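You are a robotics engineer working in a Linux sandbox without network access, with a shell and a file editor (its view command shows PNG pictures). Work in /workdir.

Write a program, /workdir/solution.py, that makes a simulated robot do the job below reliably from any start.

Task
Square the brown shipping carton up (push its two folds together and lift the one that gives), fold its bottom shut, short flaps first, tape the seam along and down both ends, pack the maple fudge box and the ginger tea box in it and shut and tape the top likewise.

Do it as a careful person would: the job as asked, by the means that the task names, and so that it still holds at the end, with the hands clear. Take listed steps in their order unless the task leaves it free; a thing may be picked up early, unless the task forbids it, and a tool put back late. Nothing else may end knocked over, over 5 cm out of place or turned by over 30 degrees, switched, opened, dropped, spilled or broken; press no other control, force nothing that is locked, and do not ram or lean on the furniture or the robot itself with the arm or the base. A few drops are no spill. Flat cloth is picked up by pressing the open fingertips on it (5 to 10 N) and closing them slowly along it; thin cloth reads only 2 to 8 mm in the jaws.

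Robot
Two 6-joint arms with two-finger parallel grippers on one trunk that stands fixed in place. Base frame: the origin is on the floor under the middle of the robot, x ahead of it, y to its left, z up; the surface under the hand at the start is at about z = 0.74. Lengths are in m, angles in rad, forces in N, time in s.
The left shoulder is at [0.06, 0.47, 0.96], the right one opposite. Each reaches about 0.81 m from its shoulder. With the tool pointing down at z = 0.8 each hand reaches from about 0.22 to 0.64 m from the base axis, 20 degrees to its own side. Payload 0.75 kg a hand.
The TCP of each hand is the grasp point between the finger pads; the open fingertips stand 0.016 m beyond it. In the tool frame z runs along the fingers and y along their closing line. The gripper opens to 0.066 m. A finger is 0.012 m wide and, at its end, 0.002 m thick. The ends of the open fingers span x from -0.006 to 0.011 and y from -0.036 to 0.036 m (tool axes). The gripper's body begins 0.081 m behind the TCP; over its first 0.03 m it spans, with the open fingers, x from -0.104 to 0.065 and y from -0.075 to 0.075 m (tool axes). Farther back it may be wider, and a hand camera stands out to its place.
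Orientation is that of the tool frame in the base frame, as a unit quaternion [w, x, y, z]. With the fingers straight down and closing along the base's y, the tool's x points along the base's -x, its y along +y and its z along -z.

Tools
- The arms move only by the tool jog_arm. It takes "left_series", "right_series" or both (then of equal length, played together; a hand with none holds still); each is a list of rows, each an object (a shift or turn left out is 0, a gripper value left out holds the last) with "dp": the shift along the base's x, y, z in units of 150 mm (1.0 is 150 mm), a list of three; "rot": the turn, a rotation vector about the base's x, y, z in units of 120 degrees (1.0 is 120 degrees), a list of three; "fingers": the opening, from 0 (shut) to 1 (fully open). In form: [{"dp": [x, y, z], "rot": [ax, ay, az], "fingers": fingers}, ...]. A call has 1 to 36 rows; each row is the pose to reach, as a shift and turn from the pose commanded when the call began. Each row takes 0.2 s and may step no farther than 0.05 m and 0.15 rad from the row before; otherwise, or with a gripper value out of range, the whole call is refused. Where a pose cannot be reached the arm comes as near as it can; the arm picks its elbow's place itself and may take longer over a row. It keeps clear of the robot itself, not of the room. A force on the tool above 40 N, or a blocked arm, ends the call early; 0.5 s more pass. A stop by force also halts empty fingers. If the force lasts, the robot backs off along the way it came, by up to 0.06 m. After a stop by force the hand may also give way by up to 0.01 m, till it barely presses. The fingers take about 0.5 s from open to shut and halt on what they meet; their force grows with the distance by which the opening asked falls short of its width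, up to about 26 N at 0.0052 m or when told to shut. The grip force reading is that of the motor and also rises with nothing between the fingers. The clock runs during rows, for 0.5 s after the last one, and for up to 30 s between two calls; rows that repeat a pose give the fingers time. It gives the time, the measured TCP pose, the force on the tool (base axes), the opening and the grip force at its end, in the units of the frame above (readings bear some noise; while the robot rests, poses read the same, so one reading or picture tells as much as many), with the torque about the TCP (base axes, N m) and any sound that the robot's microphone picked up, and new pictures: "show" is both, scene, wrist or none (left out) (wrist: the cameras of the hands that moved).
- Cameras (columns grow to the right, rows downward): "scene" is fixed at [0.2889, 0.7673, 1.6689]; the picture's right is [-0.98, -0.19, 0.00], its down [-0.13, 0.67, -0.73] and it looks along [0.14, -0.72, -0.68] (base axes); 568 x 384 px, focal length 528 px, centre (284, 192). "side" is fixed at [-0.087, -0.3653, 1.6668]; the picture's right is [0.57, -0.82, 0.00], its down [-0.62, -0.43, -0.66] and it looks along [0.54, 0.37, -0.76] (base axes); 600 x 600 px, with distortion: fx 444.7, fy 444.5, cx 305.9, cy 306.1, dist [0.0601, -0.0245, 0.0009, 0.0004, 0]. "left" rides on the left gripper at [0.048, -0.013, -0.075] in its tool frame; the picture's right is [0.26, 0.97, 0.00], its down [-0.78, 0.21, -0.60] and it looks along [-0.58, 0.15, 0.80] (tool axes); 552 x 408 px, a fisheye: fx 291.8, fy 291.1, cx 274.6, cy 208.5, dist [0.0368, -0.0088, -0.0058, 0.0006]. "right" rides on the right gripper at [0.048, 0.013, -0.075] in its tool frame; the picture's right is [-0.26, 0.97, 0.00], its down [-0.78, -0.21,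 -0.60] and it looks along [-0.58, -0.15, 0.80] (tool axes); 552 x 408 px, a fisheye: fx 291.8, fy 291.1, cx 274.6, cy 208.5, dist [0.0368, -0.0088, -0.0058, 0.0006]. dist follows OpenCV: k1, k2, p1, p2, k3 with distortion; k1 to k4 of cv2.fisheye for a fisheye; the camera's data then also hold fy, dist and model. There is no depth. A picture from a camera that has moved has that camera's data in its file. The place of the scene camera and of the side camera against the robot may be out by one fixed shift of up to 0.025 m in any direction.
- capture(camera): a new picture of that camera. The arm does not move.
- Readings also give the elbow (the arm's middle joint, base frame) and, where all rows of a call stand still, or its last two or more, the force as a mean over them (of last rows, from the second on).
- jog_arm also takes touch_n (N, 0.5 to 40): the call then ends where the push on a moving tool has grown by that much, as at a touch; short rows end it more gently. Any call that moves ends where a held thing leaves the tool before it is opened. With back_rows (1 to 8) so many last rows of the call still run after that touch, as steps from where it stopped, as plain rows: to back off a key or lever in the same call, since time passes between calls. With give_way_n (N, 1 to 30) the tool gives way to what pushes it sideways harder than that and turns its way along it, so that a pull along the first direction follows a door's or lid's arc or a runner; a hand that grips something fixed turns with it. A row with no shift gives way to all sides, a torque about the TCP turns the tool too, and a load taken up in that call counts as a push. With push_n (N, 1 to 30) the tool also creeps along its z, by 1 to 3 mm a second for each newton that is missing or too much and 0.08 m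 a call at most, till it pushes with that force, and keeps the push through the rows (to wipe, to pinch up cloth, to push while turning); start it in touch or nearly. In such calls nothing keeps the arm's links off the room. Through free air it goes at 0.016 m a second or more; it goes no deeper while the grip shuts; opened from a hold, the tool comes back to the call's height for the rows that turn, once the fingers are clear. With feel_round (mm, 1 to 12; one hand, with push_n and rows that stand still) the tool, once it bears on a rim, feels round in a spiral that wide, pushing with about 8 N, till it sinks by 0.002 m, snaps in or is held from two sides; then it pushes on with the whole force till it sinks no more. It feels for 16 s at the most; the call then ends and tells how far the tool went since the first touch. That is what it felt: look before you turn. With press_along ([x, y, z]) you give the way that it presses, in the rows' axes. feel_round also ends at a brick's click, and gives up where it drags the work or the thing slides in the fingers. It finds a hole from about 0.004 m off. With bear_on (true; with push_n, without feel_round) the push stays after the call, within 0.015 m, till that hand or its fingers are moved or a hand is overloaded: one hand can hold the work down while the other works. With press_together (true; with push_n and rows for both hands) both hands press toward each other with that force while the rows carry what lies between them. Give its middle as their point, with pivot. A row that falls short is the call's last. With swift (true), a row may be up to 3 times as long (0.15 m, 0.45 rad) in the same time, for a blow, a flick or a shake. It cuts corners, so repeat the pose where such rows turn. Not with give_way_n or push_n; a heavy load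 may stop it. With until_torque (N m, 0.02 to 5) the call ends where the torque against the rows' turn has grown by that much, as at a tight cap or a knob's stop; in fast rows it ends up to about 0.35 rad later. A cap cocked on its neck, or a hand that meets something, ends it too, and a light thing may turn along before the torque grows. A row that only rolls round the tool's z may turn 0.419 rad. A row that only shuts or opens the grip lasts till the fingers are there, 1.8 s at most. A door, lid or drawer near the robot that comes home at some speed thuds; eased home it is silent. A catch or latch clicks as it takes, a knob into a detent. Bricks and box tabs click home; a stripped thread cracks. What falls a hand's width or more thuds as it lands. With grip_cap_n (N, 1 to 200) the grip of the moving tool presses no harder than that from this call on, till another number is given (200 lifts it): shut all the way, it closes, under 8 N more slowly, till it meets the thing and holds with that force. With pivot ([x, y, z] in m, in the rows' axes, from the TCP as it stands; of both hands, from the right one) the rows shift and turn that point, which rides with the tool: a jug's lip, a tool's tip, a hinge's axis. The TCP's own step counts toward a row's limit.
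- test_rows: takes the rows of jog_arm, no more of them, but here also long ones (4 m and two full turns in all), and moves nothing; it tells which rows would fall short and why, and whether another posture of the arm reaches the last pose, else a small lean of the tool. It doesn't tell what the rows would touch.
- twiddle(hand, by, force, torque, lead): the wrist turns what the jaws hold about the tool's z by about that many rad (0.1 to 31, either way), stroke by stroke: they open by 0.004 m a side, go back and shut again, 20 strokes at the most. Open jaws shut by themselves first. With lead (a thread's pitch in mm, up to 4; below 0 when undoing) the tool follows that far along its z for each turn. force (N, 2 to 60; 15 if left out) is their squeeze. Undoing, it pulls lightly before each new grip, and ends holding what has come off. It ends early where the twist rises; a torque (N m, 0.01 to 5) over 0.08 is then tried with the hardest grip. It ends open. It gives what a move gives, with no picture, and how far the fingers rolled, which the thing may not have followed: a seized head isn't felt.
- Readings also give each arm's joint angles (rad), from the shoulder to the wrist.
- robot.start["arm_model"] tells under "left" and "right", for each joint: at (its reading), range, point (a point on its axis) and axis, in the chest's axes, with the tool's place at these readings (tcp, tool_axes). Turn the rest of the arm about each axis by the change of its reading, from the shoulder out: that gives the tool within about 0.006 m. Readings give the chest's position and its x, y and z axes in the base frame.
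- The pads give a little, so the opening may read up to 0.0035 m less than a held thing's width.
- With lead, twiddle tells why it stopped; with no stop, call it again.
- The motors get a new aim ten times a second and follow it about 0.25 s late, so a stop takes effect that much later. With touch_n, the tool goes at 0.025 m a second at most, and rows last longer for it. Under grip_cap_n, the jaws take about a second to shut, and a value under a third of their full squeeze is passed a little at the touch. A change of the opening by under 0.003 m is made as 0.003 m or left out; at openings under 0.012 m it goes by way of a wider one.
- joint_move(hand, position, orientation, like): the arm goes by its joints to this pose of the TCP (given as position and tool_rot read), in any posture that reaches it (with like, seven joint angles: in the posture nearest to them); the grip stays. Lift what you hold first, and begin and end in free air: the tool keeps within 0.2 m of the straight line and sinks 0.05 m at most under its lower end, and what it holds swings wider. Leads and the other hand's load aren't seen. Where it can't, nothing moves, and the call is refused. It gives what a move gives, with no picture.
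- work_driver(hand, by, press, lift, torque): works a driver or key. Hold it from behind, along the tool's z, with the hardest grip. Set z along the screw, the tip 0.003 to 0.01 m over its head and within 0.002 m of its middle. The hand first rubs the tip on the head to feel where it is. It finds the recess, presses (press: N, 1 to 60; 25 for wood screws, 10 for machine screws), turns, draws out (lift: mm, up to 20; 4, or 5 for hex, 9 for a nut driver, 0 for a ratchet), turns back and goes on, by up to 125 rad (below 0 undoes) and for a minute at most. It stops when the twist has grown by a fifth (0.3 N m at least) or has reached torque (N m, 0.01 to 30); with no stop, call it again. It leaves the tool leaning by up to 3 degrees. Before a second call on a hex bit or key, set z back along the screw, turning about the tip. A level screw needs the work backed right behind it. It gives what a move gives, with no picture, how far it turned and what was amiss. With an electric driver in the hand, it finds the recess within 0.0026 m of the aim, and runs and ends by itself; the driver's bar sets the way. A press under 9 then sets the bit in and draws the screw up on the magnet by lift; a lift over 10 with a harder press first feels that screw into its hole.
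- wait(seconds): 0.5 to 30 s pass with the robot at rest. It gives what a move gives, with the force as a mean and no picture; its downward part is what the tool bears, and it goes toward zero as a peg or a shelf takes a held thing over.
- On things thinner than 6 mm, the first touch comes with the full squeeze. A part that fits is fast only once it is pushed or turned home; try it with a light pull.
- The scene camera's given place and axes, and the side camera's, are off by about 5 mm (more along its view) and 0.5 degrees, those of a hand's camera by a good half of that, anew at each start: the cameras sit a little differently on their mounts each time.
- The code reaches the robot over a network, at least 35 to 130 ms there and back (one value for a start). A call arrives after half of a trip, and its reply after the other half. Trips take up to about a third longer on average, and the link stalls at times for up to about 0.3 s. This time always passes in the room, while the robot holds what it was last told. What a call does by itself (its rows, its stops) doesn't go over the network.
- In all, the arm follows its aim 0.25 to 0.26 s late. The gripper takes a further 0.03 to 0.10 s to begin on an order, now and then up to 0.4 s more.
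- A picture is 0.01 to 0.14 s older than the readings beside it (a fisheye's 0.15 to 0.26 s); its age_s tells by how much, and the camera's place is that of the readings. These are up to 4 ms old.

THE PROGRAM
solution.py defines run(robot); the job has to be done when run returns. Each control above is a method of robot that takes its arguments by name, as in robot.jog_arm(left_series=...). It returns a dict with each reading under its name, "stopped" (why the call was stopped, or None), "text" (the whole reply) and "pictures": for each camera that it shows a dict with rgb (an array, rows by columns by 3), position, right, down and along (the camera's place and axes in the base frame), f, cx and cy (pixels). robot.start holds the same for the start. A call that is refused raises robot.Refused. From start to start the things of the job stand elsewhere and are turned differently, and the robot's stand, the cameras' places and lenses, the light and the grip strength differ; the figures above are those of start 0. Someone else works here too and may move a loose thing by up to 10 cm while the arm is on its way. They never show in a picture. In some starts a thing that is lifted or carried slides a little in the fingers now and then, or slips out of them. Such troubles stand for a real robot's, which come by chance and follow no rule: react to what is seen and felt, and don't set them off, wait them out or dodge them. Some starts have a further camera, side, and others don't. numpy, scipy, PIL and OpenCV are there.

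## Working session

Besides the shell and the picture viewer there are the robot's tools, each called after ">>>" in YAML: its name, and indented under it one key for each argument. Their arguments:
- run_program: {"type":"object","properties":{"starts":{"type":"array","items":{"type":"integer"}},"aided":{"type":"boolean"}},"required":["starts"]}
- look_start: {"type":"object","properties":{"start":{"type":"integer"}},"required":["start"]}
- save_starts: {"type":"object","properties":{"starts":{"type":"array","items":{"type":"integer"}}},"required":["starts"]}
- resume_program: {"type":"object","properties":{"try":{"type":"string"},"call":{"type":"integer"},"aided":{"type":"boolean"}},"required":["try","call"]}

Start 0 reads:
time: 0.0
left_position: [0.3708, 0.6574, 1.0532]
left_tool_rot: [-0.012, -0.002, 1.0, -0.008]
left_force: [0.2, 1.0, -0.4]
left_wrist_torque: [-0.02, 0.01, 0.0]
left_finger_gap: 0.066
left_grip_force: 0.0
left_joint angles: [-0.543, 0.031, 0.0, 1.557, 0.0, 1.583, -0.539]
left_elbow: [0.1189, 0.5061, 1.2582]
right_position: [0.3738, -0.281, 1.0096]
right_tool_rot: [-0.006, -0.002, 1.0, -0.004]
right_force: [-0.2, -0.2, 0.0]
right_wrist_torque: [0.0, 0.0, 0.0]
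right_finger_gap: 0.066
right_grip_force: 0.0
right_joint angles: [0.543, 0.047, 0.0, 1.684, 0.0, 1.428, 0.539]
right_elbow: [0.1228, -0.4322, 1.2571]
chest position: [-0.0001, -0.0, 0.9601]
chest axes: [[1.0, 0.0, 0.0], [0.0, 1.0, 0.0], [0.0, 0.0, 1.0]]
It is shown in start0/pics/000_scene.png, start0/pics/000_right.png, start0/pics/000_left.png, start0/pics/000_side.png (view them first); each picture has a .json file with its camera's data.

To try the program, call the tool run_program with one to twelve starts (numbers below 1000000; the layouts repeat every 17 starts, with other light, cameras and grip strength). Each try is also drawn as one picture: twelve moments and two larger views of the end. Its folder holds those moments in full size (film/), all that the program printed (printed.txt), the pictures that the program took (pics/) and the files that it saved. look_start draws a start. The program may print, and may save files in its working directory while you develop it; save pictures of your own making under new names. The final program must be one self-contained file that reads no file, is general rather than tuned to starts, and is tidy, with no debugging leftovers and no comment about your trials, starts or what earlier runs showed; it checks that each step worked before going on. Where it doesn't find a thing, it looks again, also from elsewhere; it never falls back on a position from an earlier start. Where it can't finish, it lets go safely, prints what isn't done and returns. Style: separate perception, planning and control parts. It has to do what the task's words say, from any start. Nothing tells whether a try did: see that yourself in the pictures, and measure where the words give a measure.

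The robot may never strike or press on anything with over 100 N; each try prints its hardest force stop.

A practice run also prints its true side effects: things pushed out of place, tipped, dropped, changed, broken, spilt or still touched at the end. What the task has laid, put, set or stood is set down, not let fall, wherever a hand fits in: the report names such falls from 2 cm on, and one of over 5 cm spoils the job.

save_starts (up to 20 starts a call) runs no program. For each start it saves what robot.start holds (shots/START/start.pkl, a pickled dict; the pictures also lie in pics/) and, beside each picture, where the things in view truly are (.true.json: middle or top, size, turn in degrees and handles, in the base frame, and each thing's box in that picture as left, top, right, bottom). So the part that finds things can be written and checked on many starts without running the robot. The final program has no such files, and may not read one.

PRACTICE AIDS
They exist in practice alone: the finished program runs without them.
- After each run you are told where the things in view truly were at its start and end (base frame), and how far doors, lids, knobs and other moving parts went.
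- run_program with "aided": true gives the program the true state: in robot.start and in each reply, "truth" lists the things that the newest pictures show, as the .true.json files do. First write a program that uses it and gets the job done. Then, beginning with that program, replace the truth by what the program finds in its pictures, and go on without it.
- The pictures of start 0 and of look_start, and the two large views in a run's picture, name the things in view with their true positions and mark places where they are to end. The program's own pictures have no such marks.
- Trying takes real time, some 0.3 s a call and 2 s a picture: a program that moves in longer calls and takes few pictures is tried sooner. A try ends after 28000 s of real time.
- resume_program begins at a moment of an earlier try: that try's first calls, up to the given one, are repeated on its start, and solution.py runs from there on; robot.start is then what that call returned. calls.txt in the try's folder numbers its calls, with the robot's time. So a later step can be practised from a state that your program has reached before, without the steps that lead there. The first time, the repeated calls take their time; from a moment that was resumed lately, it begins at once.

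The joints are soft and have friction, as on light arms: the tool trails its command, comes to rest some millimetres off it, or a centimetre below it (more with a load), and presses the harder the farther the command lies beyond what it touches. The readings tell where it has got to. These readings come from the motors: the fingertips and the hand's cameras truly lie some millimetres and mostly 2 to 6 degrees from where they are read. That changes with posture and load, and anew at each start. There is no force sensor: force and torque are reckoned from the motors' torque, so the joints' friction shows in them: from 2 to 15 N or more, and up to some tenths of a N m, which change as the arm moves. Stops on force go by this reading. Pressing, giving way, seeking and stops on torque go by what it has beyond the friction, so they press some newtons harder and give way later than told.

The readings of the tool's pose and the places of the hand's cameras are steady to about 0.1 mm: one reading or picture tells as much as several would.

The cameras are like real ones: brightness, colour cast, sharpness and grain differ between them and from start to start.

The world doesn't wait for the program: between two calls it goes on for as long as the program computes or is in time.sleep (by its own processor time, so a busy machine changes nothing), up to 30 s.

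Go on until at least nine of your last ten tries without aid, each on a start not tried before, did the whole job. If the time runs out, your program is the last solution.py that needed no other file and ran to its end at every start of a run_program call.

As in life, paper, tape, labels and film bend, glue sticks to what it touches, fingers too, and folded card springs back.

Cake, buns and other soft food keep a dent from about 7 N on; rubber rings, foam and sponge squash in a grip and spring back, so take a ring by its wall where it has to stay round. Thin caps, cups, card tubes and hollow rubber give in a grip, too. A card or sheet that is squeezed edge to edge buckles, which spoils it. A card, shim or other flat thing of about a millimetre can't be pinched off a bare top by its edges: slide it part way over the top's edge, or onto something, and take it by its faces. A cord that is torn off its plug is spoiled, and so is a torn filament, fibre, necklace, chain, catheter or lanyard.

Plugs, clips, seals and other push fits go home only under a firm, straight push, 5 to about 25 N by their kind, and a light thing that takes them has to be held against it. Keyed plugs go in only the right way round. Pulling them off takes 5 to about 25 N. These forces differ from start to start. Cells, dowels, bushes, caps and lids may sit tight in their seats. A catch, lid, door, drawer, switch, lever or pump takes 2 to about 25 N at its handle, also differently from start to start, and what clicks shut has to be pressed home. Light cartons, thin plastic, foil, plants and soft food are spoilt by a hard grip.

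```bash
cd /workdir; ls -laR . | head -50; cat start0/pics/*.json; nproc; free -g; python3 -V
```

```text
.:
total 16
drwxr-xr-x  4 agent agent 4096 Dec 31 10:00 .
drwxr-xr-x 22 root  root  4096 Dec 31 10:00 ..
drwxr-xr-x  2 agent agent 4096 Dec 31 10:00 pics
drwxr-xr-x  3 agent agent 4096 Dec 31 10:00 start0

./pics:
total 8
drwxr-xr-x 2 agent agent 4096 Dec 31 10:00 .
drwxr-xr-x 4 agent agent 4096 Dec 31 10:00 ..

./start0:
total 12
drwxr-xr-x 3 agent agent 4096 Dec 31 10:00 .
drwxr-xr-x 4 agent agent 4096 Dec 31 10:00 ..
drwxr-xr-x 2 agent agent 4096 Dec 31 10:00 pics

./start0/pics:
total 1556
drwxr-xr-x 2 agent agent   4096 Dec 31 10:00 .
drwxr-xr-x 3 agent agent   4096 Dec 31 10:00 ..
-rw-r--r-- 1 agent agent    276 Jan  1  1970 000_left.json
-rw-r--r-- 1 agent agent 282620 Jan  1  1970 000_left.png
-rw-r--r-- 1 agent agent    274 Jan  1  1970 000_right.json
-rw-r--r-- 1 agent agent 302177 Jan  1  1970 000_right.png
-rw-r--r-- 1 agent agent    199 Jan  1  1970 000_scene.json
-rw-r--r-- 1 agent agent 409109 Jan  1  1970 000_scene.png
-rw-r--r-- 1 agent agent    277 Jan  1  1970 000_side.json
-rw-r--r-- 1 agent agent 571859 Jan  1  1970 000_side.png
{"position": [0.3234, 0.6456, 1.1287], "right": [-0.2599, 0.9656, -0.0082], "down": [0.7892, 0.2172, 0.5744], "along": [0.5564, 0.1429, -0.8185], "f": 291.8, "cx": 274.6, "cy": 208.5, "fy": 291.1, "dist": [0.0368, -0.0088, -0.0058, 0.0006], "model": "fisheye", "age_s": 0.179}{"position": [0.327, -0.268, 1.0848], "right": [0.2529, 0.9674, -0.0115], "down": [0.7834, -0.1978, 0.5891], "along": [0.5676, -0.158, -0.808], "f": 291.8, "cx": 274.6, "cy": 208.5, "fy": 291.1, "dist": [0.0368, -0.0088, -0.0058, 0.0006], "model": "fisheye", "age_s": 0.181}{"position": [0.2889, 0.7673, 1.6689], "right": [-0.9819, -0.1895, 0.0], "down":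 [-0.1293, 0.6703, -0.7308], "along": [0.1385, -0.7175, -0.6826], "f": 527.5, "cx": 284.0, "cy": 192.0, "age_s": 0.044}{"position": [-0.087, -0.3653, 1.6668], "right": [0.5682, -0.8229, 0.0], "down": [-0.6215, -0.4291, -0.6555], "along": [0.5394, 0.3724, -0.7552], "f": 444.7, "cx": 305.9, "cy": 306.1, "fy": 444.5, "dist": [0.0601, -0.0245, 0.0009, 0.0004, 0], "model": "radial", "age_s": 0.086}2
               total        used        free      shared  buff/cache   available
Mem:               3           0           3           0           0           3
Swap:              0           0           0
Python 3.13.15
```

View /workdir/start0/pics/000_scene.png

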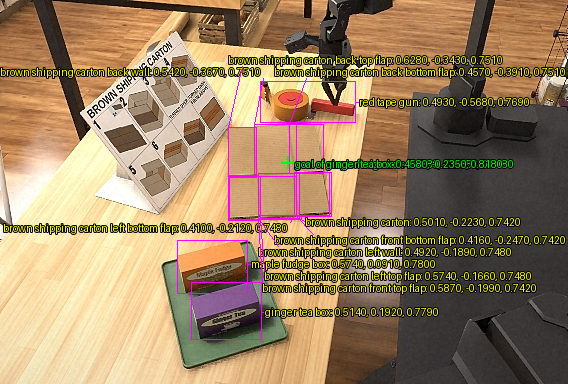

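View /workdir/start0/pics/000_side.png

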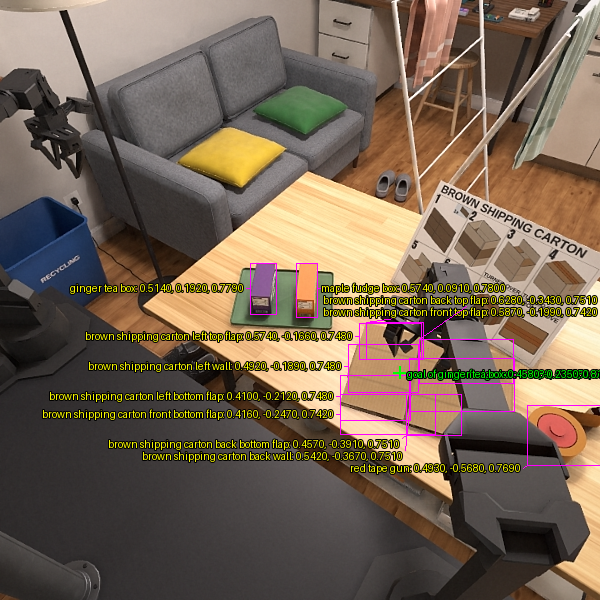

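View /workdir/start0/pics/000_left.png

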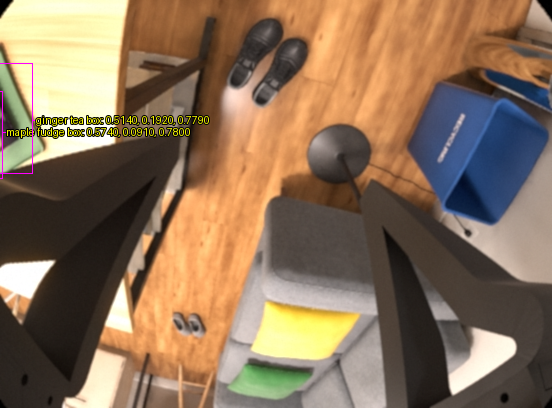

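View /workdir/start0/pics/000_right.png

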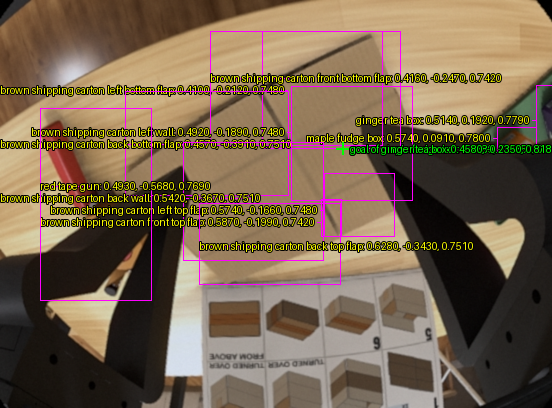

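>>> save_starts:
  starts: [0,1,2,3,4,5,6,7,8,9,10,11,12,13,14,15,16]

```text
shots/0: start.pkl, pics/000_scene.true.json, pics/000_right.true.json, pics/000_left.true.json, pics/000_side.true.json
shots/1: start.pkl, pics/000_scene.true.json, pics/000_right.true.json, pics/000_left.true.json, pics/000_side.true.json
shots/2: start.pkl, pics/000_scene.true.json, pics/000_right.true.json, pics/000_left.true.json, pics/000_side.true.json
shots/3: start.pkl, pics/000_scene.true.json, pics/000_right.true.json, pics/000_left.true.json, pics/000_side.true.json
shots/4: start.pkl, pics/000_scene.true.json, pics/000_right.true.json, pics/000_left.true.json, pics/000_side.true.json
shots/5: start.pkl, pics/000_scene.true.json, pics/000_right.true.json, pics/000_left.true.json, pics/000_side.true.json
shots/6: start.pkl, pics/000_scene.true.json, pics/000_right.true.json, pics/000_left.true.json, pics/000_side.true.json
shots/7: start.pkl, pics/000_scene.true.json, pics/000_right.true.json, pics/000_left.true.json, pics/000_side.true.json
shots/8: start.pkl, pics/000_scene.true.json, pics/000_right.true.json, pics/000_left.true.json, pics/000_side.true.json
shots/9: start.pkl, pics/000_scene.true.json, pics/000_right.true.json, pics/000_left.true.json, pics/000_side.true.json
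shots/10: start.pkl, pics/000_scene.true.json, pics/000_right.true.json, pics/000_left.true.json, pics/000_side.true.json
shots/11: start.pkl, pics/000_scene.true.json, pics/000_right.true.json, pics/000_left.true.json, pics/000_side.true.json
shots/12: start.pkl, pics/000_scene.true.json, pics/000_right.true.json, pics/000_left.true.json, pics/000_side.true.json
shots/13: start.pkl, pics/000_scene.true.json, pics/000_right.true.json, pics/000_left.true.json, pics/000_side.true.json
shots/14: start.pkl, pics/000_scene.true.json, pics/000_right.true.json, pics/000_left.true.json, pics/000_side.true.json
shots/15: start.pkl, pics/000_scene.true.json, pics/000_right.true.json, pics/000_left.true.json, pics/000_side.true.json
shots/16: start.pkl, pics/000_scene.true.json, pics/000_right.true.json, pics/000_left.true.json, pics/000_side.true.json
```

```bash
cd /workdir; ls shots/0 shots/0/pics pics; python3 -c "
import json
d=json.load(open('shots/0/pics/000_scene.true.json'))
print(type(d))
for x in (d if isinstance(d,list) else d.items()): print(x)
"; python3 -c "
import pickle
d=pickle.load(open('shots/0/start.pkl','rb'))
for k,v in d.items():
    if k!='pictures': print(k,v)
for k,v in d['pictures'].items(): print(k,{a:(b if a!='rgb' else b.shape) for a,b in v.items()})
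"; pip list 2>/dev/null
```

```text
pics:

shots/0:
pics
start.pkl

shots/0/pics:
000_left.json
000_left.png
000_left.true.json
000_right.json
000_right.png
000_right.true.json
000_scene.json
000_scene.png
000_scene.true.json
000_side.json
000_side.png
000_side.true.json
<class 'dict'>
('time_s', 0.0)
('things', [{'name': 'brown shipping carton', 'centre': [0.501, -0.223, 0.742], 'size': [0.22, 0.101, 0.004], 'yaw': -74.0, 'tilt': 0, 'foot_top_z': [0.74, 0.743], 'box': [258, 215, 301, 219]}, {'name': 'maple fudge box', 'centre': [0.574, 0.091, 0.78], 'size': [0.135, 0.048, 0.072], 'yaw': -149.0, 'tilt': 0, 'foot_top_z': [0.744, 0.816], 'box': [177, 240, 247, 293]}, {'name': 'brown shipping carton inside', 'top': [0.458, -0.235, 0.818], 'size': [0.208, 0.138], 'yaw': -74.0}, {'name': 'ginger tea box', 'centre': [0.514, 0.192, 0.779], 'size': [0.125, 0.052, 0.07], 'yaw': -149.0, 'tilt': 0, 'foot_top_z': [0.744, 0.814], 'box': [191, 282, 261, 339]}, {'name': 'brown shipping carton left bottom flap', 'centre': [0.41, -0.212, 0.748], 'handles': [[0.388, -0.243, 0.749]], 'moves': 'turns', 'axis': [0.27, -0.96, 0.03], 'pivot': [0.447, -0.202, 0.748], 'now': 0.0, 'shut_open': [90.0, 0.0], 'box': [294, 172, 329, 215]}, {'name': 'brown shipping carton front bottom flap', 'centre': [0.416, -0.247, 0.742], 'handles': [[0.378, -0.221, 0.742]], 'moves': 'turns', 'axis': [-0.27, 0.96, 0.0], 'pivot': [0.453, -0.237, 0.742], 'now': 0.0, 'shut_open': [90.0, 0.0], 'box': [296, 172, 331, 216]}, {'name': 'brown shipping carton back bottom flap', 'centre': [0.457, -0.391, 0.751], 'handles': [[0.438, -0.434, 0.751]], 'moves': 'turns', 'axis': [0.27, -0.96, 0.0], 'pivot': [0.493, -0.381, 0.751], 'now': 0.0, 'shut_open': [90.0, 0.0], 'box': [289, 124, 323, 173]}, {'name': 'brown shipping carton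 left wall', 'centre': [0.492, -0.189, 0.748], 'moves': 'turns', 'axis': [-0.96, -0.27, 0.0], 'pivot': [0.512, -0.261, 0.749], 'now': 2.0, 'shut_open': [90.0, 0.0], 'box': [258, 173, 299, 218]}, {'name': 'brown shipping carton back wall', 'centre': [0.542, -0.367, 0.751], 'moves': 'turns', 'axis': [-0.96, -0.27, 0.0], 'pivot': [0.572, -0.473, 0.749], 'now': 178.0, 'shut_open': [90.0, 0.0], 'box': [254, 124, 296, 176]}, {'name': 'brown shipping carton left top flap', 'centre': [0.574, -0.166, 0.748], 'handles': [[0.602, -0.158, 0.748]], 'moves': 'turns', 'axis': [-0.27, 0.96, -0.03], 'pivot': [0.537, -0.176, 0.748], 'now': 0.0, 'shut_open': [90.0, 0.0], 'box': [229, 176, 260, 219]}, {'name': 'brown shipping carton front top flap', 'centre': [0.587, -0.199, 0.742], 'handles': [[0.616, -0.191, 0.742]], 'moves': 'turns', 'axis': [0.27, -0.96, 0.0], 'pivot': [0.55, -0.209, 0.742], 'now': 0.0, 'shut_open': [90.0, 0.0], 'box': [228, 175, 258, 220]}, {'name': 'brown shipping carton back top flap', 'centre': [0.628, -0.343, 0.751], 'handles': [[0.656, -0.335, 0.751]], 'moves': 'turns', 'axis': [-0.27, 0.96, 0.0], 'pivot': [0.591, -0.353, 0.751], 'now': 0.0, 'shut_open': [90.0, 0.0], 'box': [228, 127, 256, 177]}, {'name': 'red tape gun', 'centre': [0.493, -0.568, 0.769], 'size': [0.307, 0.125, 0.058], 'yaw': -5.0, 'tilt': 0, 'foot_top_z': [0.74, 0.798], 'handles': [[0.399, -0.577, 0.769]], 'box': [260, 81, 355, 122]}])
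stopped None
text time: 0.0
left_position: [0.3708, 0.6574, 1.0532]
left_tool_rot: [-0.012, -0.002, 1.0, -0.008]
left_force: [0.2, 1.0, -0.4]
left_wrist_torque: [-0.02, 0.01, 0.0]
left_finger_gap: 0.066
left_grip_force: 0.0
left_joint angles: [-0.543, 0.031, 0.0, 1.557, 0.0, 1.583, -0.539]
left_elbow: [0.1189, 0.5061, 1.2582]
right_position: [0.3738, -0.281, 1.0096]
right_tool_rot: [-0.006, -0.002, 1.0, -0.004]
right_force: [-0.2, -0.2, 0.0]
right_wrist_torque: [0.0, 0.0, 0.0]
right_finger_gap: 0.066
right_grip_force: 0.0
right_joint angles: [0.543, 0.047, 0.0, 1.684, 0.0, 1.428, 0.539]
right_elbow: [0.1228, -0.4322, 1.2571]
chest position: [-0.0001, -0.0, 0.9601]
chest axes: [[1.0, 0.0, 0.0], [0.0, 1.0, 0.0], [0.0, 0.0, 1.0]]
time 0.0
left_position [0.3708, 0.6574, 1.0532]
left_tool_rot [-0.012, -0.002, 1.0, -0.008]
left_force [0.2, 1.0, -0.4]
left_wrist_torque [-0.02, 0.01, 0.0]
left_finger_gap 0.066
left_grip_force 0.0
left_joint angles [-0.543, 0.031, 0.0, 1.557, 0.0, 1.583, -0.539]
left_elbow [0.1189, 0.5061, 1.2582]
right_position [0.3738, -0.281, 1.0096]
right_tool_rot [-0.006, -0.002, 1.0, -0.004]
right_force [-0.2, -0.2, 0.0]
right_wrist_torque [0.0, 0.0, 0.0]
right_finger_gap 0.066
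right_grip_force 0.0
right_joint angles [0.543, 0.047, 0.0, 1.684, 0.0, 1.428, 0.539]
right_elbow [0.1228, -0.4322, 1.2571]
chest position [-0.0001, -0.0, 0.9601]
chest axes [[1.0, 0.0, 0.0], [0.0, 1.0, 0.0], [0.0, 0.0, 1.0]]
arm_model {'left': {'at': [-0.54262, 0.03089, 0.0, 1.55718, -0.00017, 1.58336, -0.53983], 'range': [[-3.05433, 3.05433], [-1.81514, 1.22173], [0.0, 0.0], [0.03491, 3.10669], [-3.05433, 3.05433], [-1.8326, 2.19911], [-3.05433, 3.05433]], 'point': [[0.06, 0.47, -0.048], [0.06, 0.47, 0.0], [0.06, 0.47, 0.0], [0.1189, 0.5055, 0.298], [0.2901, 0.6088, 0.2946], [0.3758, 0.6604, 0.2928], [0.3731, 0.6588, 0.1881]], 'axis': [[0.0, 0.0, -1.0], [-0.5164, 0.8563, 0.0], [0.0, 0.0, 0.0], [-0.5164, 0.8563, 0.0], [-0.8562, -0.5163, 0.0172], [-0.5164, 0.8563, 0.0001], [0.0256, 0.0153, 0.9996]], 'slides': [False, False, False, False, False, False, False], 'tcp': [0.3707, 0.6574, 0.0932], 'tool_axes': [[-0.9997, -0.0034, 0.0249], [-0.0038, 0.9999, -0.0152], [-0.0248, -0.0153, -0.9996]]}, 'right': {'at': [0.5421, 0.04643, 0.0, 1.68372, -0.00087, 1.4275, 0.53861], 'range': [[-3.05433, 3.05433], [-1.81514, 1.22173], [0.0, 0.0], [0.03491, 3.10669], [-3.05433, 3.05433], [-1.8326, 2.19911], [-3.05433, 3.05433]], 'point': [[0.06, -0.47, -0.0481], [0.06, -0.47, 0.0], [0.06, -0.47, 0.0], [0.1229, -0.4321, 0.2969], [0.292, -0.3302, 0.2652], [0.3766, -0.2793, 0.2493], [0.3752, -0.2802, 0.1446]], 'axis': [[0.0, 0.0, 1.0], [-0.516, 0.8566, 0.0], [0.0, 0.0, 0.0], [-0.516, 0.8566, 0.0], [0.8458, 0.5094, -0.1586], [-0.5161, 0.8565, -0.0008], [-0.0132, -0.0089, -0.9999]], 'slides': [False, False, False, False, False, False, False], 'tcp': [0.374, -0.2811, 0.0496], 'tool_axes': [[-0.9999, -0.0029, 0.0125], [-0.003, 1.0, -0.0089], [-0.0125, -0.0089, -0.9999]]}}
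scene {'position': array([0.2889, 0.7673, 1.6689]), 'right': array([-0.9819, -0.1895,  0.    ]), 'down': array([-0.1293,  0.6703, -0.7308]), 'along': array([ 0.1385, -0.7175, -0.6826]), 'f': 527.5, 'cx': 284.0, 'cy': 192.0, 'age_s': 0.044, 'rgb': (384, 568, 3)}
right {'position': array([ 0.327 , -0.268 ,  1.0848]), 'right': array([ 0.2529,  0.9674, -0.0115]), 'down': array([ 0.7834, -0.1978,  0.5891]), 'along': array([ 0.5676, -0.158 , -0.808 ]), 'f': 291.8, 'cx': 274.6, 'cy': 208.5, 'fy': 291.1, 'dist': array([ 0.0368, -0.0088, -0.0058,  0.0006]), 'model': 'fisheye', 'age_s': 0.181, 'rgb': (408, 552, 3)}
left {'position': array([0.3234, 0.6456, 1.1287]), 'right': array([-0.2599,  0.9656, -0.0082]), 'down': array([0.7892, 0.2172, 0.5744]), 'along': array([ 0.5564,  0.1429, -0.8185]), 'f': 291.8, 'cx': 274.6, 'cy': 208.5, 'fy': 291.1, 'dist': array([ 0.0368, -0.0088, -0.0058,  0.0006]), 'model': 'fisheye', 'age_s': 0.179, 'rgb': (408, 552, 3)}
side {'position': array([-0.087 , -0.3653,  1.6668]), 'right': array([ 0.5682, -0.8229,  0.    ]), 'down': array([-0.6215, -0.4291, -0.6555]), 'along': array([ 0.5394,  0.3724, -0.7552]), 'f': 444.7, 'cx': 305.9, 'cy': 306.1, 'fy': 444.5, 'dist': array([ 0.0601, -0.0245,  0.0009,  0.0004,  0.    ]), 'model': 'radial', 'age_s': 0.086, 'rgb': (600, 600, 3)}
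```

```bash
cd /workdir; mkdir -p v; cat > sumtruth.py <<'E'
import json,glob,pickle,sys,numpy as np
for s in range(17):
    T={}
    for f in glob.glob(f'shots/{s}/pics/*.true.json'):
        for t in json.load(open(f))['things']: T[t['name']]=t
    d=pickle.load(open(f'shots/{s}/start.pkl','rb'))
    print('==',s,list(d['pictures']),d['left_position'],d['right_position'],d['chest position'],d['pictures']['scene']['position'],d['arm_model']['left']['point'][1])
    for n,t in T.items():
        if 'flap' in n or 'wall' in n: continue
        print('  ',n,t.get('centre',t.get('top')),t['size'],t['yaw'],t.get('foot_top_z'),t.get('handles',''))
    print('   ',[(n[22:],t['now']) for n,t in T.items() if 'flap' in n or 'wall' in n])
E
python3 sumtruth.py
python3 -c "
from PIL import Image
for k,rng in enumerate([range(0,9),range(9,17)]):
    W=Image.new('RGB',(568*3,384*3))
    for i,s in enumerate(rng):
        W.paste(Image.open(f'shots/{s}/pics/000_scene.png'),(568*(i%3),384*(i//3)))
    W.save(f'v/scenes{k}.png')
"; python3 -c "import cv2,scipy,numpy;print(cv2.__version__,scipy.__version__,numpy.__version__)"; python3 -c "import mujoco"; python3 -c "import matplotlib"; which gcc g++ cc
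```

```text
== 0 ['scene', 'right', 'left', 'side'] [0.3708, 0.6574, 1.0532] [0.3738, -0.281, 1.0096] [-0.0001, -0.0, 0.9601] [0.2889 0.7673 1.6689] [0.06, 0.47, 0.0]
   brown shipping carton [0.501, -0.223, 0.742] [0.22, 0.101, 0.004] -74.0 [0.74, 0.743] 
   maple fudge box [0.574, 0.091, 0.78] [0.135, 0.048, 0.072] -149.0 [0.744, 0.816] 
   brown shipping carton inside [0.458, -0.235, 0.818] [0.208, 0.138] -74.0 None 
   ginger tea box [0.514, 0.192, 0.779] [0.125, 0.052, 0.07] -149.0 [0.744, 0.814] 
   red tape gun [0.493, -0.568, 0.769] [0.307, 0.125, 0.058] -5.0 [0.74, 0.798] [[0.399, -0.577, 0.769]]
    [('left bottom flap', 0.0), ('front bottom flap', 0.0), ('back bottom flap', 0.0), ('left wall', 2.0), ('back wall', 178.0), ('left top flap', 0.0), ('front top flap', 0.0), ('back top flap', 0.0)]
== 1 ['scene', 'right', 'left', 'side'] [0.2814, 0.0645, 1.0648] [0.4274, -0.2523, 1.0116] [-0.0001, 0.0, 0.9599] [ 0.246  -0.757   1.4321] [0.06, 0.47, 0.0]
   brown shipping carton [0.511, -0.21, 0.742] [0.22, 0.101, 0.004] -94.0 [0.74, 0.743] 
   maple fudge box [0.469, 0.084, 0.78] [0.135, 0.048, 0.072] 132.0 [0.744, 0.816] 
   brown shipping carton inside [0.466, -0.206, 0.818] [0.208, 0.138] -94.0 None 
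   ginger tea box [0.556, 0.162, 0.779] [0.125, 0.052, 0.07] 132.0 [0.744, 0.814] 
   treat tray [0.515, 0.125, 0.745] [0.21, 0.27, 0.011] 132.0 [0.74, 0.751] 
    [('front bottom flap', 0.0), ('left bottom flap', 0.0), ('back bottom flap', 0.0), ('left wall', 2.0), ('back wall', 178.0), ('right bottom flap', -0.0), ('right wall', 2.0), ('left top flap', 0.0), ('front top flap', 0.0), ('back top flap', 0.0), ('right top flap', -0.0)]
== 2 ['scene', 'right', 'left', 'side'] [0.2862, 0.0335, 1.0581] [0.3297, -0.2565, 1.1005] [0.0, -0.0002, 0.96] [ 0.3207 -0.7761  1.4395] [0.06, 0.47, 0.0]
   brown shipping carton [0.528, -0.19, 0.742] [0.22, 0.101, 0.004] -91.0 [0.74, 0.743] 
   maple fudge box [0.453, 0.144, 0.78] [0.135, 0.048, 0.072] 0.0 [0.744, 0.816] 
   brown shipping carton inside [0.484, -0.189, 0.818] [0.208, 0.138] -91.0 None 
   ginger tea box [0.453, 0.027, 0.779] [0.125, 0.052, 0.07] 0.0 [0.744, 0.814] 
   treat tray [0.453, 0.082, 0.745] [0.21, 0.27, 0.011] 0.0 [0.74, 0.751] 
    [('back bottom flap', 0.0), ('front bottom flap', 0.0), ('left bottom flap', 0.0), ('right bottom flap', -0.0), ('back wall', 178.0), ('left wall', 2.0), ('right wall', 2.0)]
== 3 ['scene', 'right', 'left', 'side'] [0.3436, 0.0786, 1.007] [0.3706, -0.2421, 1.06] [0.0001, -0.0, 0.96] [0.9838 0.1333 1.3545] [0.06, 0.47, 0.0]
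   brown shipping carton [0.32, -0.175, 0.742] [0.22, 0.101, 0.004] -90.0 [0.74, 0.743] 
   maple fudge box [0.318, 0.099, 0.78] [0.135, 0.048, 0.072] 122.0 [0.744, 0.816] 
   brown shipping carton inside [0.275, -0.175, 0.818] [0.208, 0.138] -90.0 None 
   ginger tea box [0.418, 0.161, 0.779] [0.125, 0.052, 0.07] 122.0 [0.744, 0.814] 
   treat tray [0.371, 0.132, 0.745] [0.21, 0.27, 0.011] 122.0 [0.74, 0.751] 
   carton leaflet [0.66, -0.25, 0.873] [0.42, 0.193, 0.265] -90.0 [0.74, 1.005] 
   red tape gun [0.36, -0.57, 0.769] [0.307, 0.125, 0.058] 0.0 [0.74, 0.798] [[0.266, -0.587, 0.769]]
    [('back top flap', 0.0), ('back wall', 178.0), ('front top flap', 0.0), ('left top flap', 0.0), ('left wall', 2.0), ('right top flap', -0.0), ('back bottom flap', 0.0), ('front bottom flap', 0.0), ('left bottom flap', 0.0)]
== 4 ['scene', 'right', 'left', 'side'] [0.3757, 0.1819, 0.9972] [0.3078, -0.1737, 1.0703] [-0.0002, -0.0001, 0.9599] [-0.097   0.5719  1.8648] [0.06, 0.47, 0.0]
   brown shipping carton [0.447, -0.125, 0.742] [0.22, 0.101, 0.004] -91.0 [0.74, 0.743] 
   maple fudge box [0.535, 0.16, 0.78] [0.135, 0.048, 0.072] -136.0 [0.744, 0.816] 
   brown shipping carton inside [0.403, -0.124, 0.818] [0.208, 0.138] -91.0 None 
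   ginger tea box [0.454, 0.244, 0.779] [0.125, 0.052, 0.07] -136.0 [0.744, 0.814] 
   treat tray [0.492, 0.204, 0.745] [0.21, 0.27, 0.011] -136.0 [0.74, 0.751] 
    [('back bottom flap', 0.0), ('front bottom flap', 0.0), ('left bottom flap', 0.0), ('right bottom flap', -0.0), ('back wall', 178.0), ('left wall', 2.0), ('right wall', 2.0), ('left top flap', 0.0), ('back top flap', 0.0), ('front top flap', 0.0), ('right top flap', -0.0)]
== 5 ['scene', 'right', 'left', 'side'] [0.3491, 0.6867, 0.992] [0.3919, -0.2446, 1.0109] [-0.0002, -0.0001, 0.9598] [-0.3236  0.7322  1.9074] [0.06, 0.47, 0.0]
   brown shipping carton [0.472, -0.147, 0.742] [0.22, 0.101, 0.004] -69.0 [0.74, 0.743] 
   maple fudge box [0.526, 0.177, 0.78] [0.135, 0.048, 0.072] 64.0 [0.744, 0.816] 
   brown shipping carton inside [0.431, -0.164, 0.818] [0.208, 0.138] -69.0 None 
   ginger tea box [0.631, 0.126, 0.779] [0.125, 0.052, 0.07] 64.0 [0.744, 0.814] 
   red tape gun [0.509, -0.546, 0.769] [0.307, 0.125, 0.058] -24.0 [0.74, 0.798] [[0.417, -0.523, 0.769]]
    [('front bottom flap', 0.0), ('back bottom flap', 0.0), ('left bottom flap', 0.0), ('right bottom flap', -0.0), ('back wall', 178.0), ('left wall', 2.0), ('right wall', 2.0), ('front top flap', 0.0), ('left top flap', 0.0), ('back top flap', 0.0), ('right top flap', -0.0)]
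== 6 ['scene', 'right', 'left', 'side'] [0.3189, 0.1516, 1.0127] [0.3346, -0.1127, 1.0308] [0.0001, -0.0, 0.9601] [1.0404 0.5064 1.7045] [0.06, 0.47, 0.0]
   brown shipping carton [0.309, -0.077, 0.742] [0.22, 0.101, 0.004] -67.0 [0.74, 0.743] 
   maple fudge box [0.327, 0.27, 0.78] [0.135, 0.048, 0.072] 8.0 [0.744, 0.816] 
   brown shipping carton inside [0.268, -0.094, 0.818] [0.208, 0.138] -67.0 None 
   ginger tea box [0.343, 0.154, 0.779] [0.125, 0.052, 0.07] 8.0 [0.744, 0.814] 
   treat tray [0.335, 0.209, 0.745] [0.21, 0.27, 0.011] 8.0 [0.74, 0.751] 
   carton leaflet [0.681, -0.116, 0.873] [0.42, 0.193, 0.265] -100.0 [0.74, 1.005] 
   red tape gun [0.338, -0.449, 0.769] [0.307, 0.125, 0.058] -1.0 [0.74, 0.798] [[0.244, -0.465, 0.769]]
    [('left wall', 2.0), ('back wall', 178.0), ('left top flap', 0.0), ('front top flap', 0.0), ('left bottom flap', 0.0), ('front bottom flap', 0.0), ('back top flap', 0.0), ('back bottom flap', 0.0)]
== 7 ['scene', 'right', 'left', 'side'] [0.3639, 0.6662, 1.0085] [0.3072, -0.1741, 1.0897] [0.0001, 0.0002, 0.96] [-0.184   0.4549  1.6894] [0.06, 0.47, 0.0]
   maple fudge box [0.53, 0.206, 0.78] [0.135, 0.048, 0.072] -15.0 [0.744, 0.816] 
   brown shipping carton inside [0.383, -0.198, 0.818] [0.208, 0.138] -78.0 None 
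   ginger tea box [0.5, 0.092, 0.779] [0.125, 0.052, 0.07] -15.0 [0.744, 0.814] 
    [('left bottom flap', 0.0), ('front bottom flap', 0.0), ('left wall', 2.0), ('back bottom flap', 0.0), ('left top flap', 0.0), ('front top flap', 0.0), ('back wall', 178.0), ('back top flap', 0.0)]
== 8 ['scene', 'right', 'left', 'side'] [0.3437, 0.6934, 0.9671] [0.3029, -0.1823, 1.0903] [0.0, 0.0, 0.96] [-0.1796 -1.1808  1.9643] [0.06, 0.47, 0.0]
   maple fudge box [0.636, 0.154, 0.78] [0.135, 0.048, 0.072] -109.0 [0.744, 0.816] 
   brown shipping carton inside [0.369, -0.153, 0.818] [0.208, 0.138] -66.0 None 
   ginger tea box [0.525, 0.192, 0.779] [0.125, 0.052, 0.07] -109.0 [0.744, 0.814] 
    [('left bottom flap', 0.0), ('front bottom flap', 0.0), ('left wall', 2.0), ('back bottom flap', 0.0), ('back wall', 178.0), ('right bottom flap', -0.0), ('left top flap', 0.0), ('front top flap', 0.0), ('right wall', 2.0), ('back top flap', 0.0), ('right top flap', -0.0)]
== 9 ['scene', 'right', 'left', 'side'] [0.3251, 0.1381, 1.0622] [0.3255, -0.1365, 1.0586] [0.0, -0.0, 0.9601] [ 0.1643 -0.6027  1.5093] [0.06, 0.47, 0.0]
   brown shipping carton [0.344, -0.11, 0.742] [0.22, 0.101, 0.004] -79.0 [0.74, 0.743] 
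   maple fudge box [0.436, 0.23, 0.78] [0.135, 0.048, 0.072] -80.0 [0.744, 0.816] 
   brown shipping carton inside [0.301, -0.119, 0.818] [0.208, 0.138] -79.0 None 
   ginger tea box [0.32, 0.21, 0.779] [0.125, 0.052, 0.07] -80.0 [0.744, 0.814] 
   treat tray [0.375, 0.219, 0.745] [0.21, 0.27, 0.011] -80.0 [0.74, 0.751] 
   red tape gun [0.409, -0.439, 0.769] [0.307, 0.125, 0.058] -7.0 [0.74, 0.798] [[0.314, -0.445, 0.769]]
    [('left wall', 2.0), ('left bottom flap', 0.0), ('front bottom flap', 0.0), ('back wall', 178.0), ('left top flap', 0.0), ('front top flap', 0.0), ('back bottom flap', 0.0), ('back top flap', 0.0), ('right wall', 2.0)]
== 10 ['scene', 'right', 'left', 'side'] [0.3813, 0.6375, 1.0237] [0.3747, -0.3286, 1.0659] [-0.0001, -0.0002, 0.9601] [-0.11    0.671   1.6365] [0.06, 0.47, 0.0]
   brown shipping carton [0.43, -0.226, 0.742] [0.22, 0.101, 0.004] -114.0 [0.74, 0.743] 
   maple fudge box [0.549, 0.086, 0.78] [0.135, 0.048, 0.072] -76.0 [0.744, 0.816] 
   brown shipping carton inside [0.389, -0.209, 0.818] [0.208, 0.138] -114.0 None 
   ginger tea box [0.435, 0.058, 0.779] [0.125, 0.052, 0.07] -76.0 [0.744, 0.814] 
   red tape gun [0.434, -0.577, 0.769] [0.307, 0.125, 0.058] 4.0 [0.74, 0.798] [[0.342, -0.6, 0.769]]
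   carton leaflet [0.744, -0.366, 0.873] [0.42, 0.193, 0.265] -92.0 [0.74, 1.005] 
    [('back wall', 178.0), ('back bottom flap', 0.0), ('back top flap', 0.0), ('left wall', 2.0), ('front bottom flap', 0.0), ('front top flap', 0.0), ('left bottom flap', 0.0), ('left top flap', 0.0)]
== 11 ['scene', 'right', 'left', 'side'] [0.3885, 0.1489, 0.9705] [0.3761, -0.1794, 1.0059] [0.0001, 0.0001, 0.9598] [0.0723 0.4226 1.5592] [0.06, 0.47, 0.0]
   brown shipping carton [0.426, -0.159, 0.742] [0.22, 0.101, 0.004] -79.0 [0.74, 0.743] 
   maple fudge box [0.488, 0.198, 0.78] [0.135, 0.048, 0.072] 36.0 [0.744, 0.816] 
   brown shipping carton inside [0.383, -0.168, 0.818] [0.208, 0.138] -79.0 None 
   ginger tea box [0.558, 0.104, 0.779] [0.125, 0.052, 0.07] 36.0 [0.744, 0.814] 
   treat tray [0.525, 0.148, 0.745] [0.21, 0.27, 0.011] 36.0 [0.74, 0.751] 
    [('left bottom flap', 0.0), ('front bottom flap', 0.0), ('left wall', 2.0), ('back bottom flap', 0.0), ('left top flap', 0.0), ('back wall', 178.0), ('front top flap', 0.0), ('right bottom flap', -0.0), ('right wall', 2.0), ('back top flap', 0.0), ('right top flap', -0.0)]
== 12 ['scene', 'right', 'left', 'side'] [0.3658, 0.2015, 1.0045] [0.264, -0.1164, 1.0714] [0.0, 0.0001, 0.9601] [-0.1516  0.4313  1.5727] [0.06, 0.47, 0.0]
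   brown shipping carton [0.316, -0.072, 0.742] [0.22, 0.101, 0.004] -73.0 [0.74, 0.743] 
   maple fudge box [0.459, 0.309, 0.78] [0.135, 0.048, 0.072] 21.0 [0.744, 0.816] 
   brown shipping carton inside [0.273, -0.086, 0.818] [0.208, 0.138] -73.0 None 
   ginger tea box [0.501, 0.199, 0.779] [0.125, 0.052, 0.07] 21.0 [0.744, 0.814] 
   treat tray [0.481, 0.251, 0.745] [0.21, 0.27, 0.011] 21.0 [0.74, 0.751] 
    [('left bottom flap', 0.0), ('front bottom flap', 0.0), ('left wall', 2.0), ('left top flap', 0.0), ('back bottom flap', 0.0), ('back wall', 178.0), ('front top flap', 0.0), ('right bottom flap', -0.0), ('right wall', 2.0), ('back top flap', 0.0), ('right top flap', -0.0)]
== 13 ['scene', 'right', 'left', 'side'] [0.3382, 0.7031, 1.0632] [0.2632, -0.1191, 1.0845] [0.0001, 0.0, 0.96] [ 0.2573 -0.7047  1.4333] [0.06, 0.47, 0.0]
   maple fudge box [0.535, 0.144, 0.78] [0.135, 0.048, 0.072] -147.0 [0.744, 0.816] 
   brown shipping carton inside [0.386, -0.143, 0.818] [0.208, 0.138] -59.0 None 
   ginger tea box [0.471, 0.242, 0.779] [0.125, 0.052, 0.07] -147.0 [0.744, 0.814] 
    [('left bottom flap', 0.0), ('front bottom flap', 0.0), ('left wall', 2.0), ('left top flap', 0.0), ('back bottom flap', 0.0), ('front top flap', 0.0), ('back wall', 178.0), ('right bottom flap', -0.0)]
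== 14 ['scene', 'right', 'left', 'side'] [0.3556, 0.2192, 1.0338] [0.3388, -0.0961, 0.9699] [0.0001, 0.0001, 0.9599] [ 0.1685 -0.7084  1.8138] [0.06, 0.47, 0.0]
   brown shipping carton [0.47, -0.025, 0.742] [0.22, 0.101, 0.004] -90.0 [0.74, 0.743] 
   maple fudge box [0.441, 0.257, 0.78] [0.135, 0.048, 0.072] 108.0 [0.744, 0.816] 
   brown shipping carton inside [0.425, -0.025, 0.818] [0.208, 0.138] -90.0 None 
   ginger tea box [0.552, 0.293, 0.779] [0.125, 0.052, 0.07] 108.0 [0.744, 0.814] 
   treat tray [0.5, 0.276, 0.745] [0.21, 0.27, 0.011] 108.0 [0.74, 0.751] 
   red tape gun [0.51, -0.419, 0.769] [0.307, 0.125, 0.058] 0.0 [0.74, 0.798] [[0.416, -0.437, 0.769]]
    [('back bottom flap', 0.0), ('front bottom flap', 0.0), ('left bottom flap', 0.0), ('back wall', 178.0), ('left wall', 2.0), ('back top flap', 0.0), ('front top flap', 0.0), ('left top flap', 0.0)]
== 15 ['scene', 'right', 'left', 'side'] [0.2652, 0.1171, 1.0762] [0.274, -0.09, 1.0894] [-0.0001, -0.0001, 0.96] [ 0.2577 -0.7352  1.4828] [0.06, 0.47, 0.0]
   brown shipping carton [0.356, -0.097, 0.742] [0.22, 0.101, 0.004] -87.0 [0.74, 0.743] 
   maple fudge box [0.416, 0.182, 0.78] [0.135, 0.048, 0.072] 87.0 [0.744, 0.816] 
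   brown shipping carton inside [0.311, -0.099, 0.818] [0.208, 0.138] -87.0 None 
   ginger tea box [0.533, 0.176, 0.779] [0.125, 0.052, 0.07] 87.0 [0.744, 0.814] 
   treat tray [0.478, 0.179, 0.745] [0.21, 0.27, 0.011] 87.0 [0.74, 0.751] 
    [('left bottom flap', 0.0), ('front bottom flap', 0.0), ('left wall', 2.0), ('back bottom flap', 0.0), ('left top flap', 0.0), ('back wall', 178.0), ('front top flap', 0.0), ('right bottom flap', -0.0), ('right wall', 2.0), ('back top flap', 0.0), ('right top flap', -0.0)]
== 16 ['scene', 'right', 'left', 'side'] [0.2863, 0.7546, 1.0706] [0.2797, -0.0713, 1.0608] [-0.0, -0.0, 0.9601] [-0.0439  0.8798  1.9973] [0.06, 0.47, 0.0]
   brown shipping carton [0.444, -0.032, 0.742] [0.22, 0.101, 0.004] -85.0 [0.74, 0.743] 
   maple fudge box [0.521, 0.216, 0.78] [0.135, 0.048, 0.072] 174.0 [0.744, 0.816] 
   brown shipping carton inside [0.399, -0.036, 0.818] [0.208, 0.138] -85.0 None 
   ginger tea box [0.533, 0.332, 0.779] [0.125, 0.052, 0.07] 174.0 [0.744, 0.814] 
    [('left bottom flap', 0.0), ('front bottom flap', 0.0), ('back bottom flap', 0.0), ('left wall', 2.0), ('back wall', 178.0), ('left top flap', 0.0), ('front top flap', 0.0), ('back top flap', 0.0)]
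4.12.0 1.16.1 2.3.5Traceback (most recent call last):
  File "<string>", line 1, in <module>
    import matplotlib
ModuleNotFoundError: No module named 'matplotlib'
which: no gcc in (/usr/local/sbin:/usr/local/bin:/usr/sbin:/usr/bin:/sbin:/bin)
which: no g++ in (/usr/local/sbin:/usr/local/bin:/usr/sbin:/usr/bin:/sbin:/bin)
which: no cc in (/usr/local/sbin:/usr/local/bin:/usr/sbin:/usr/bin:/sbin:/bin)
```

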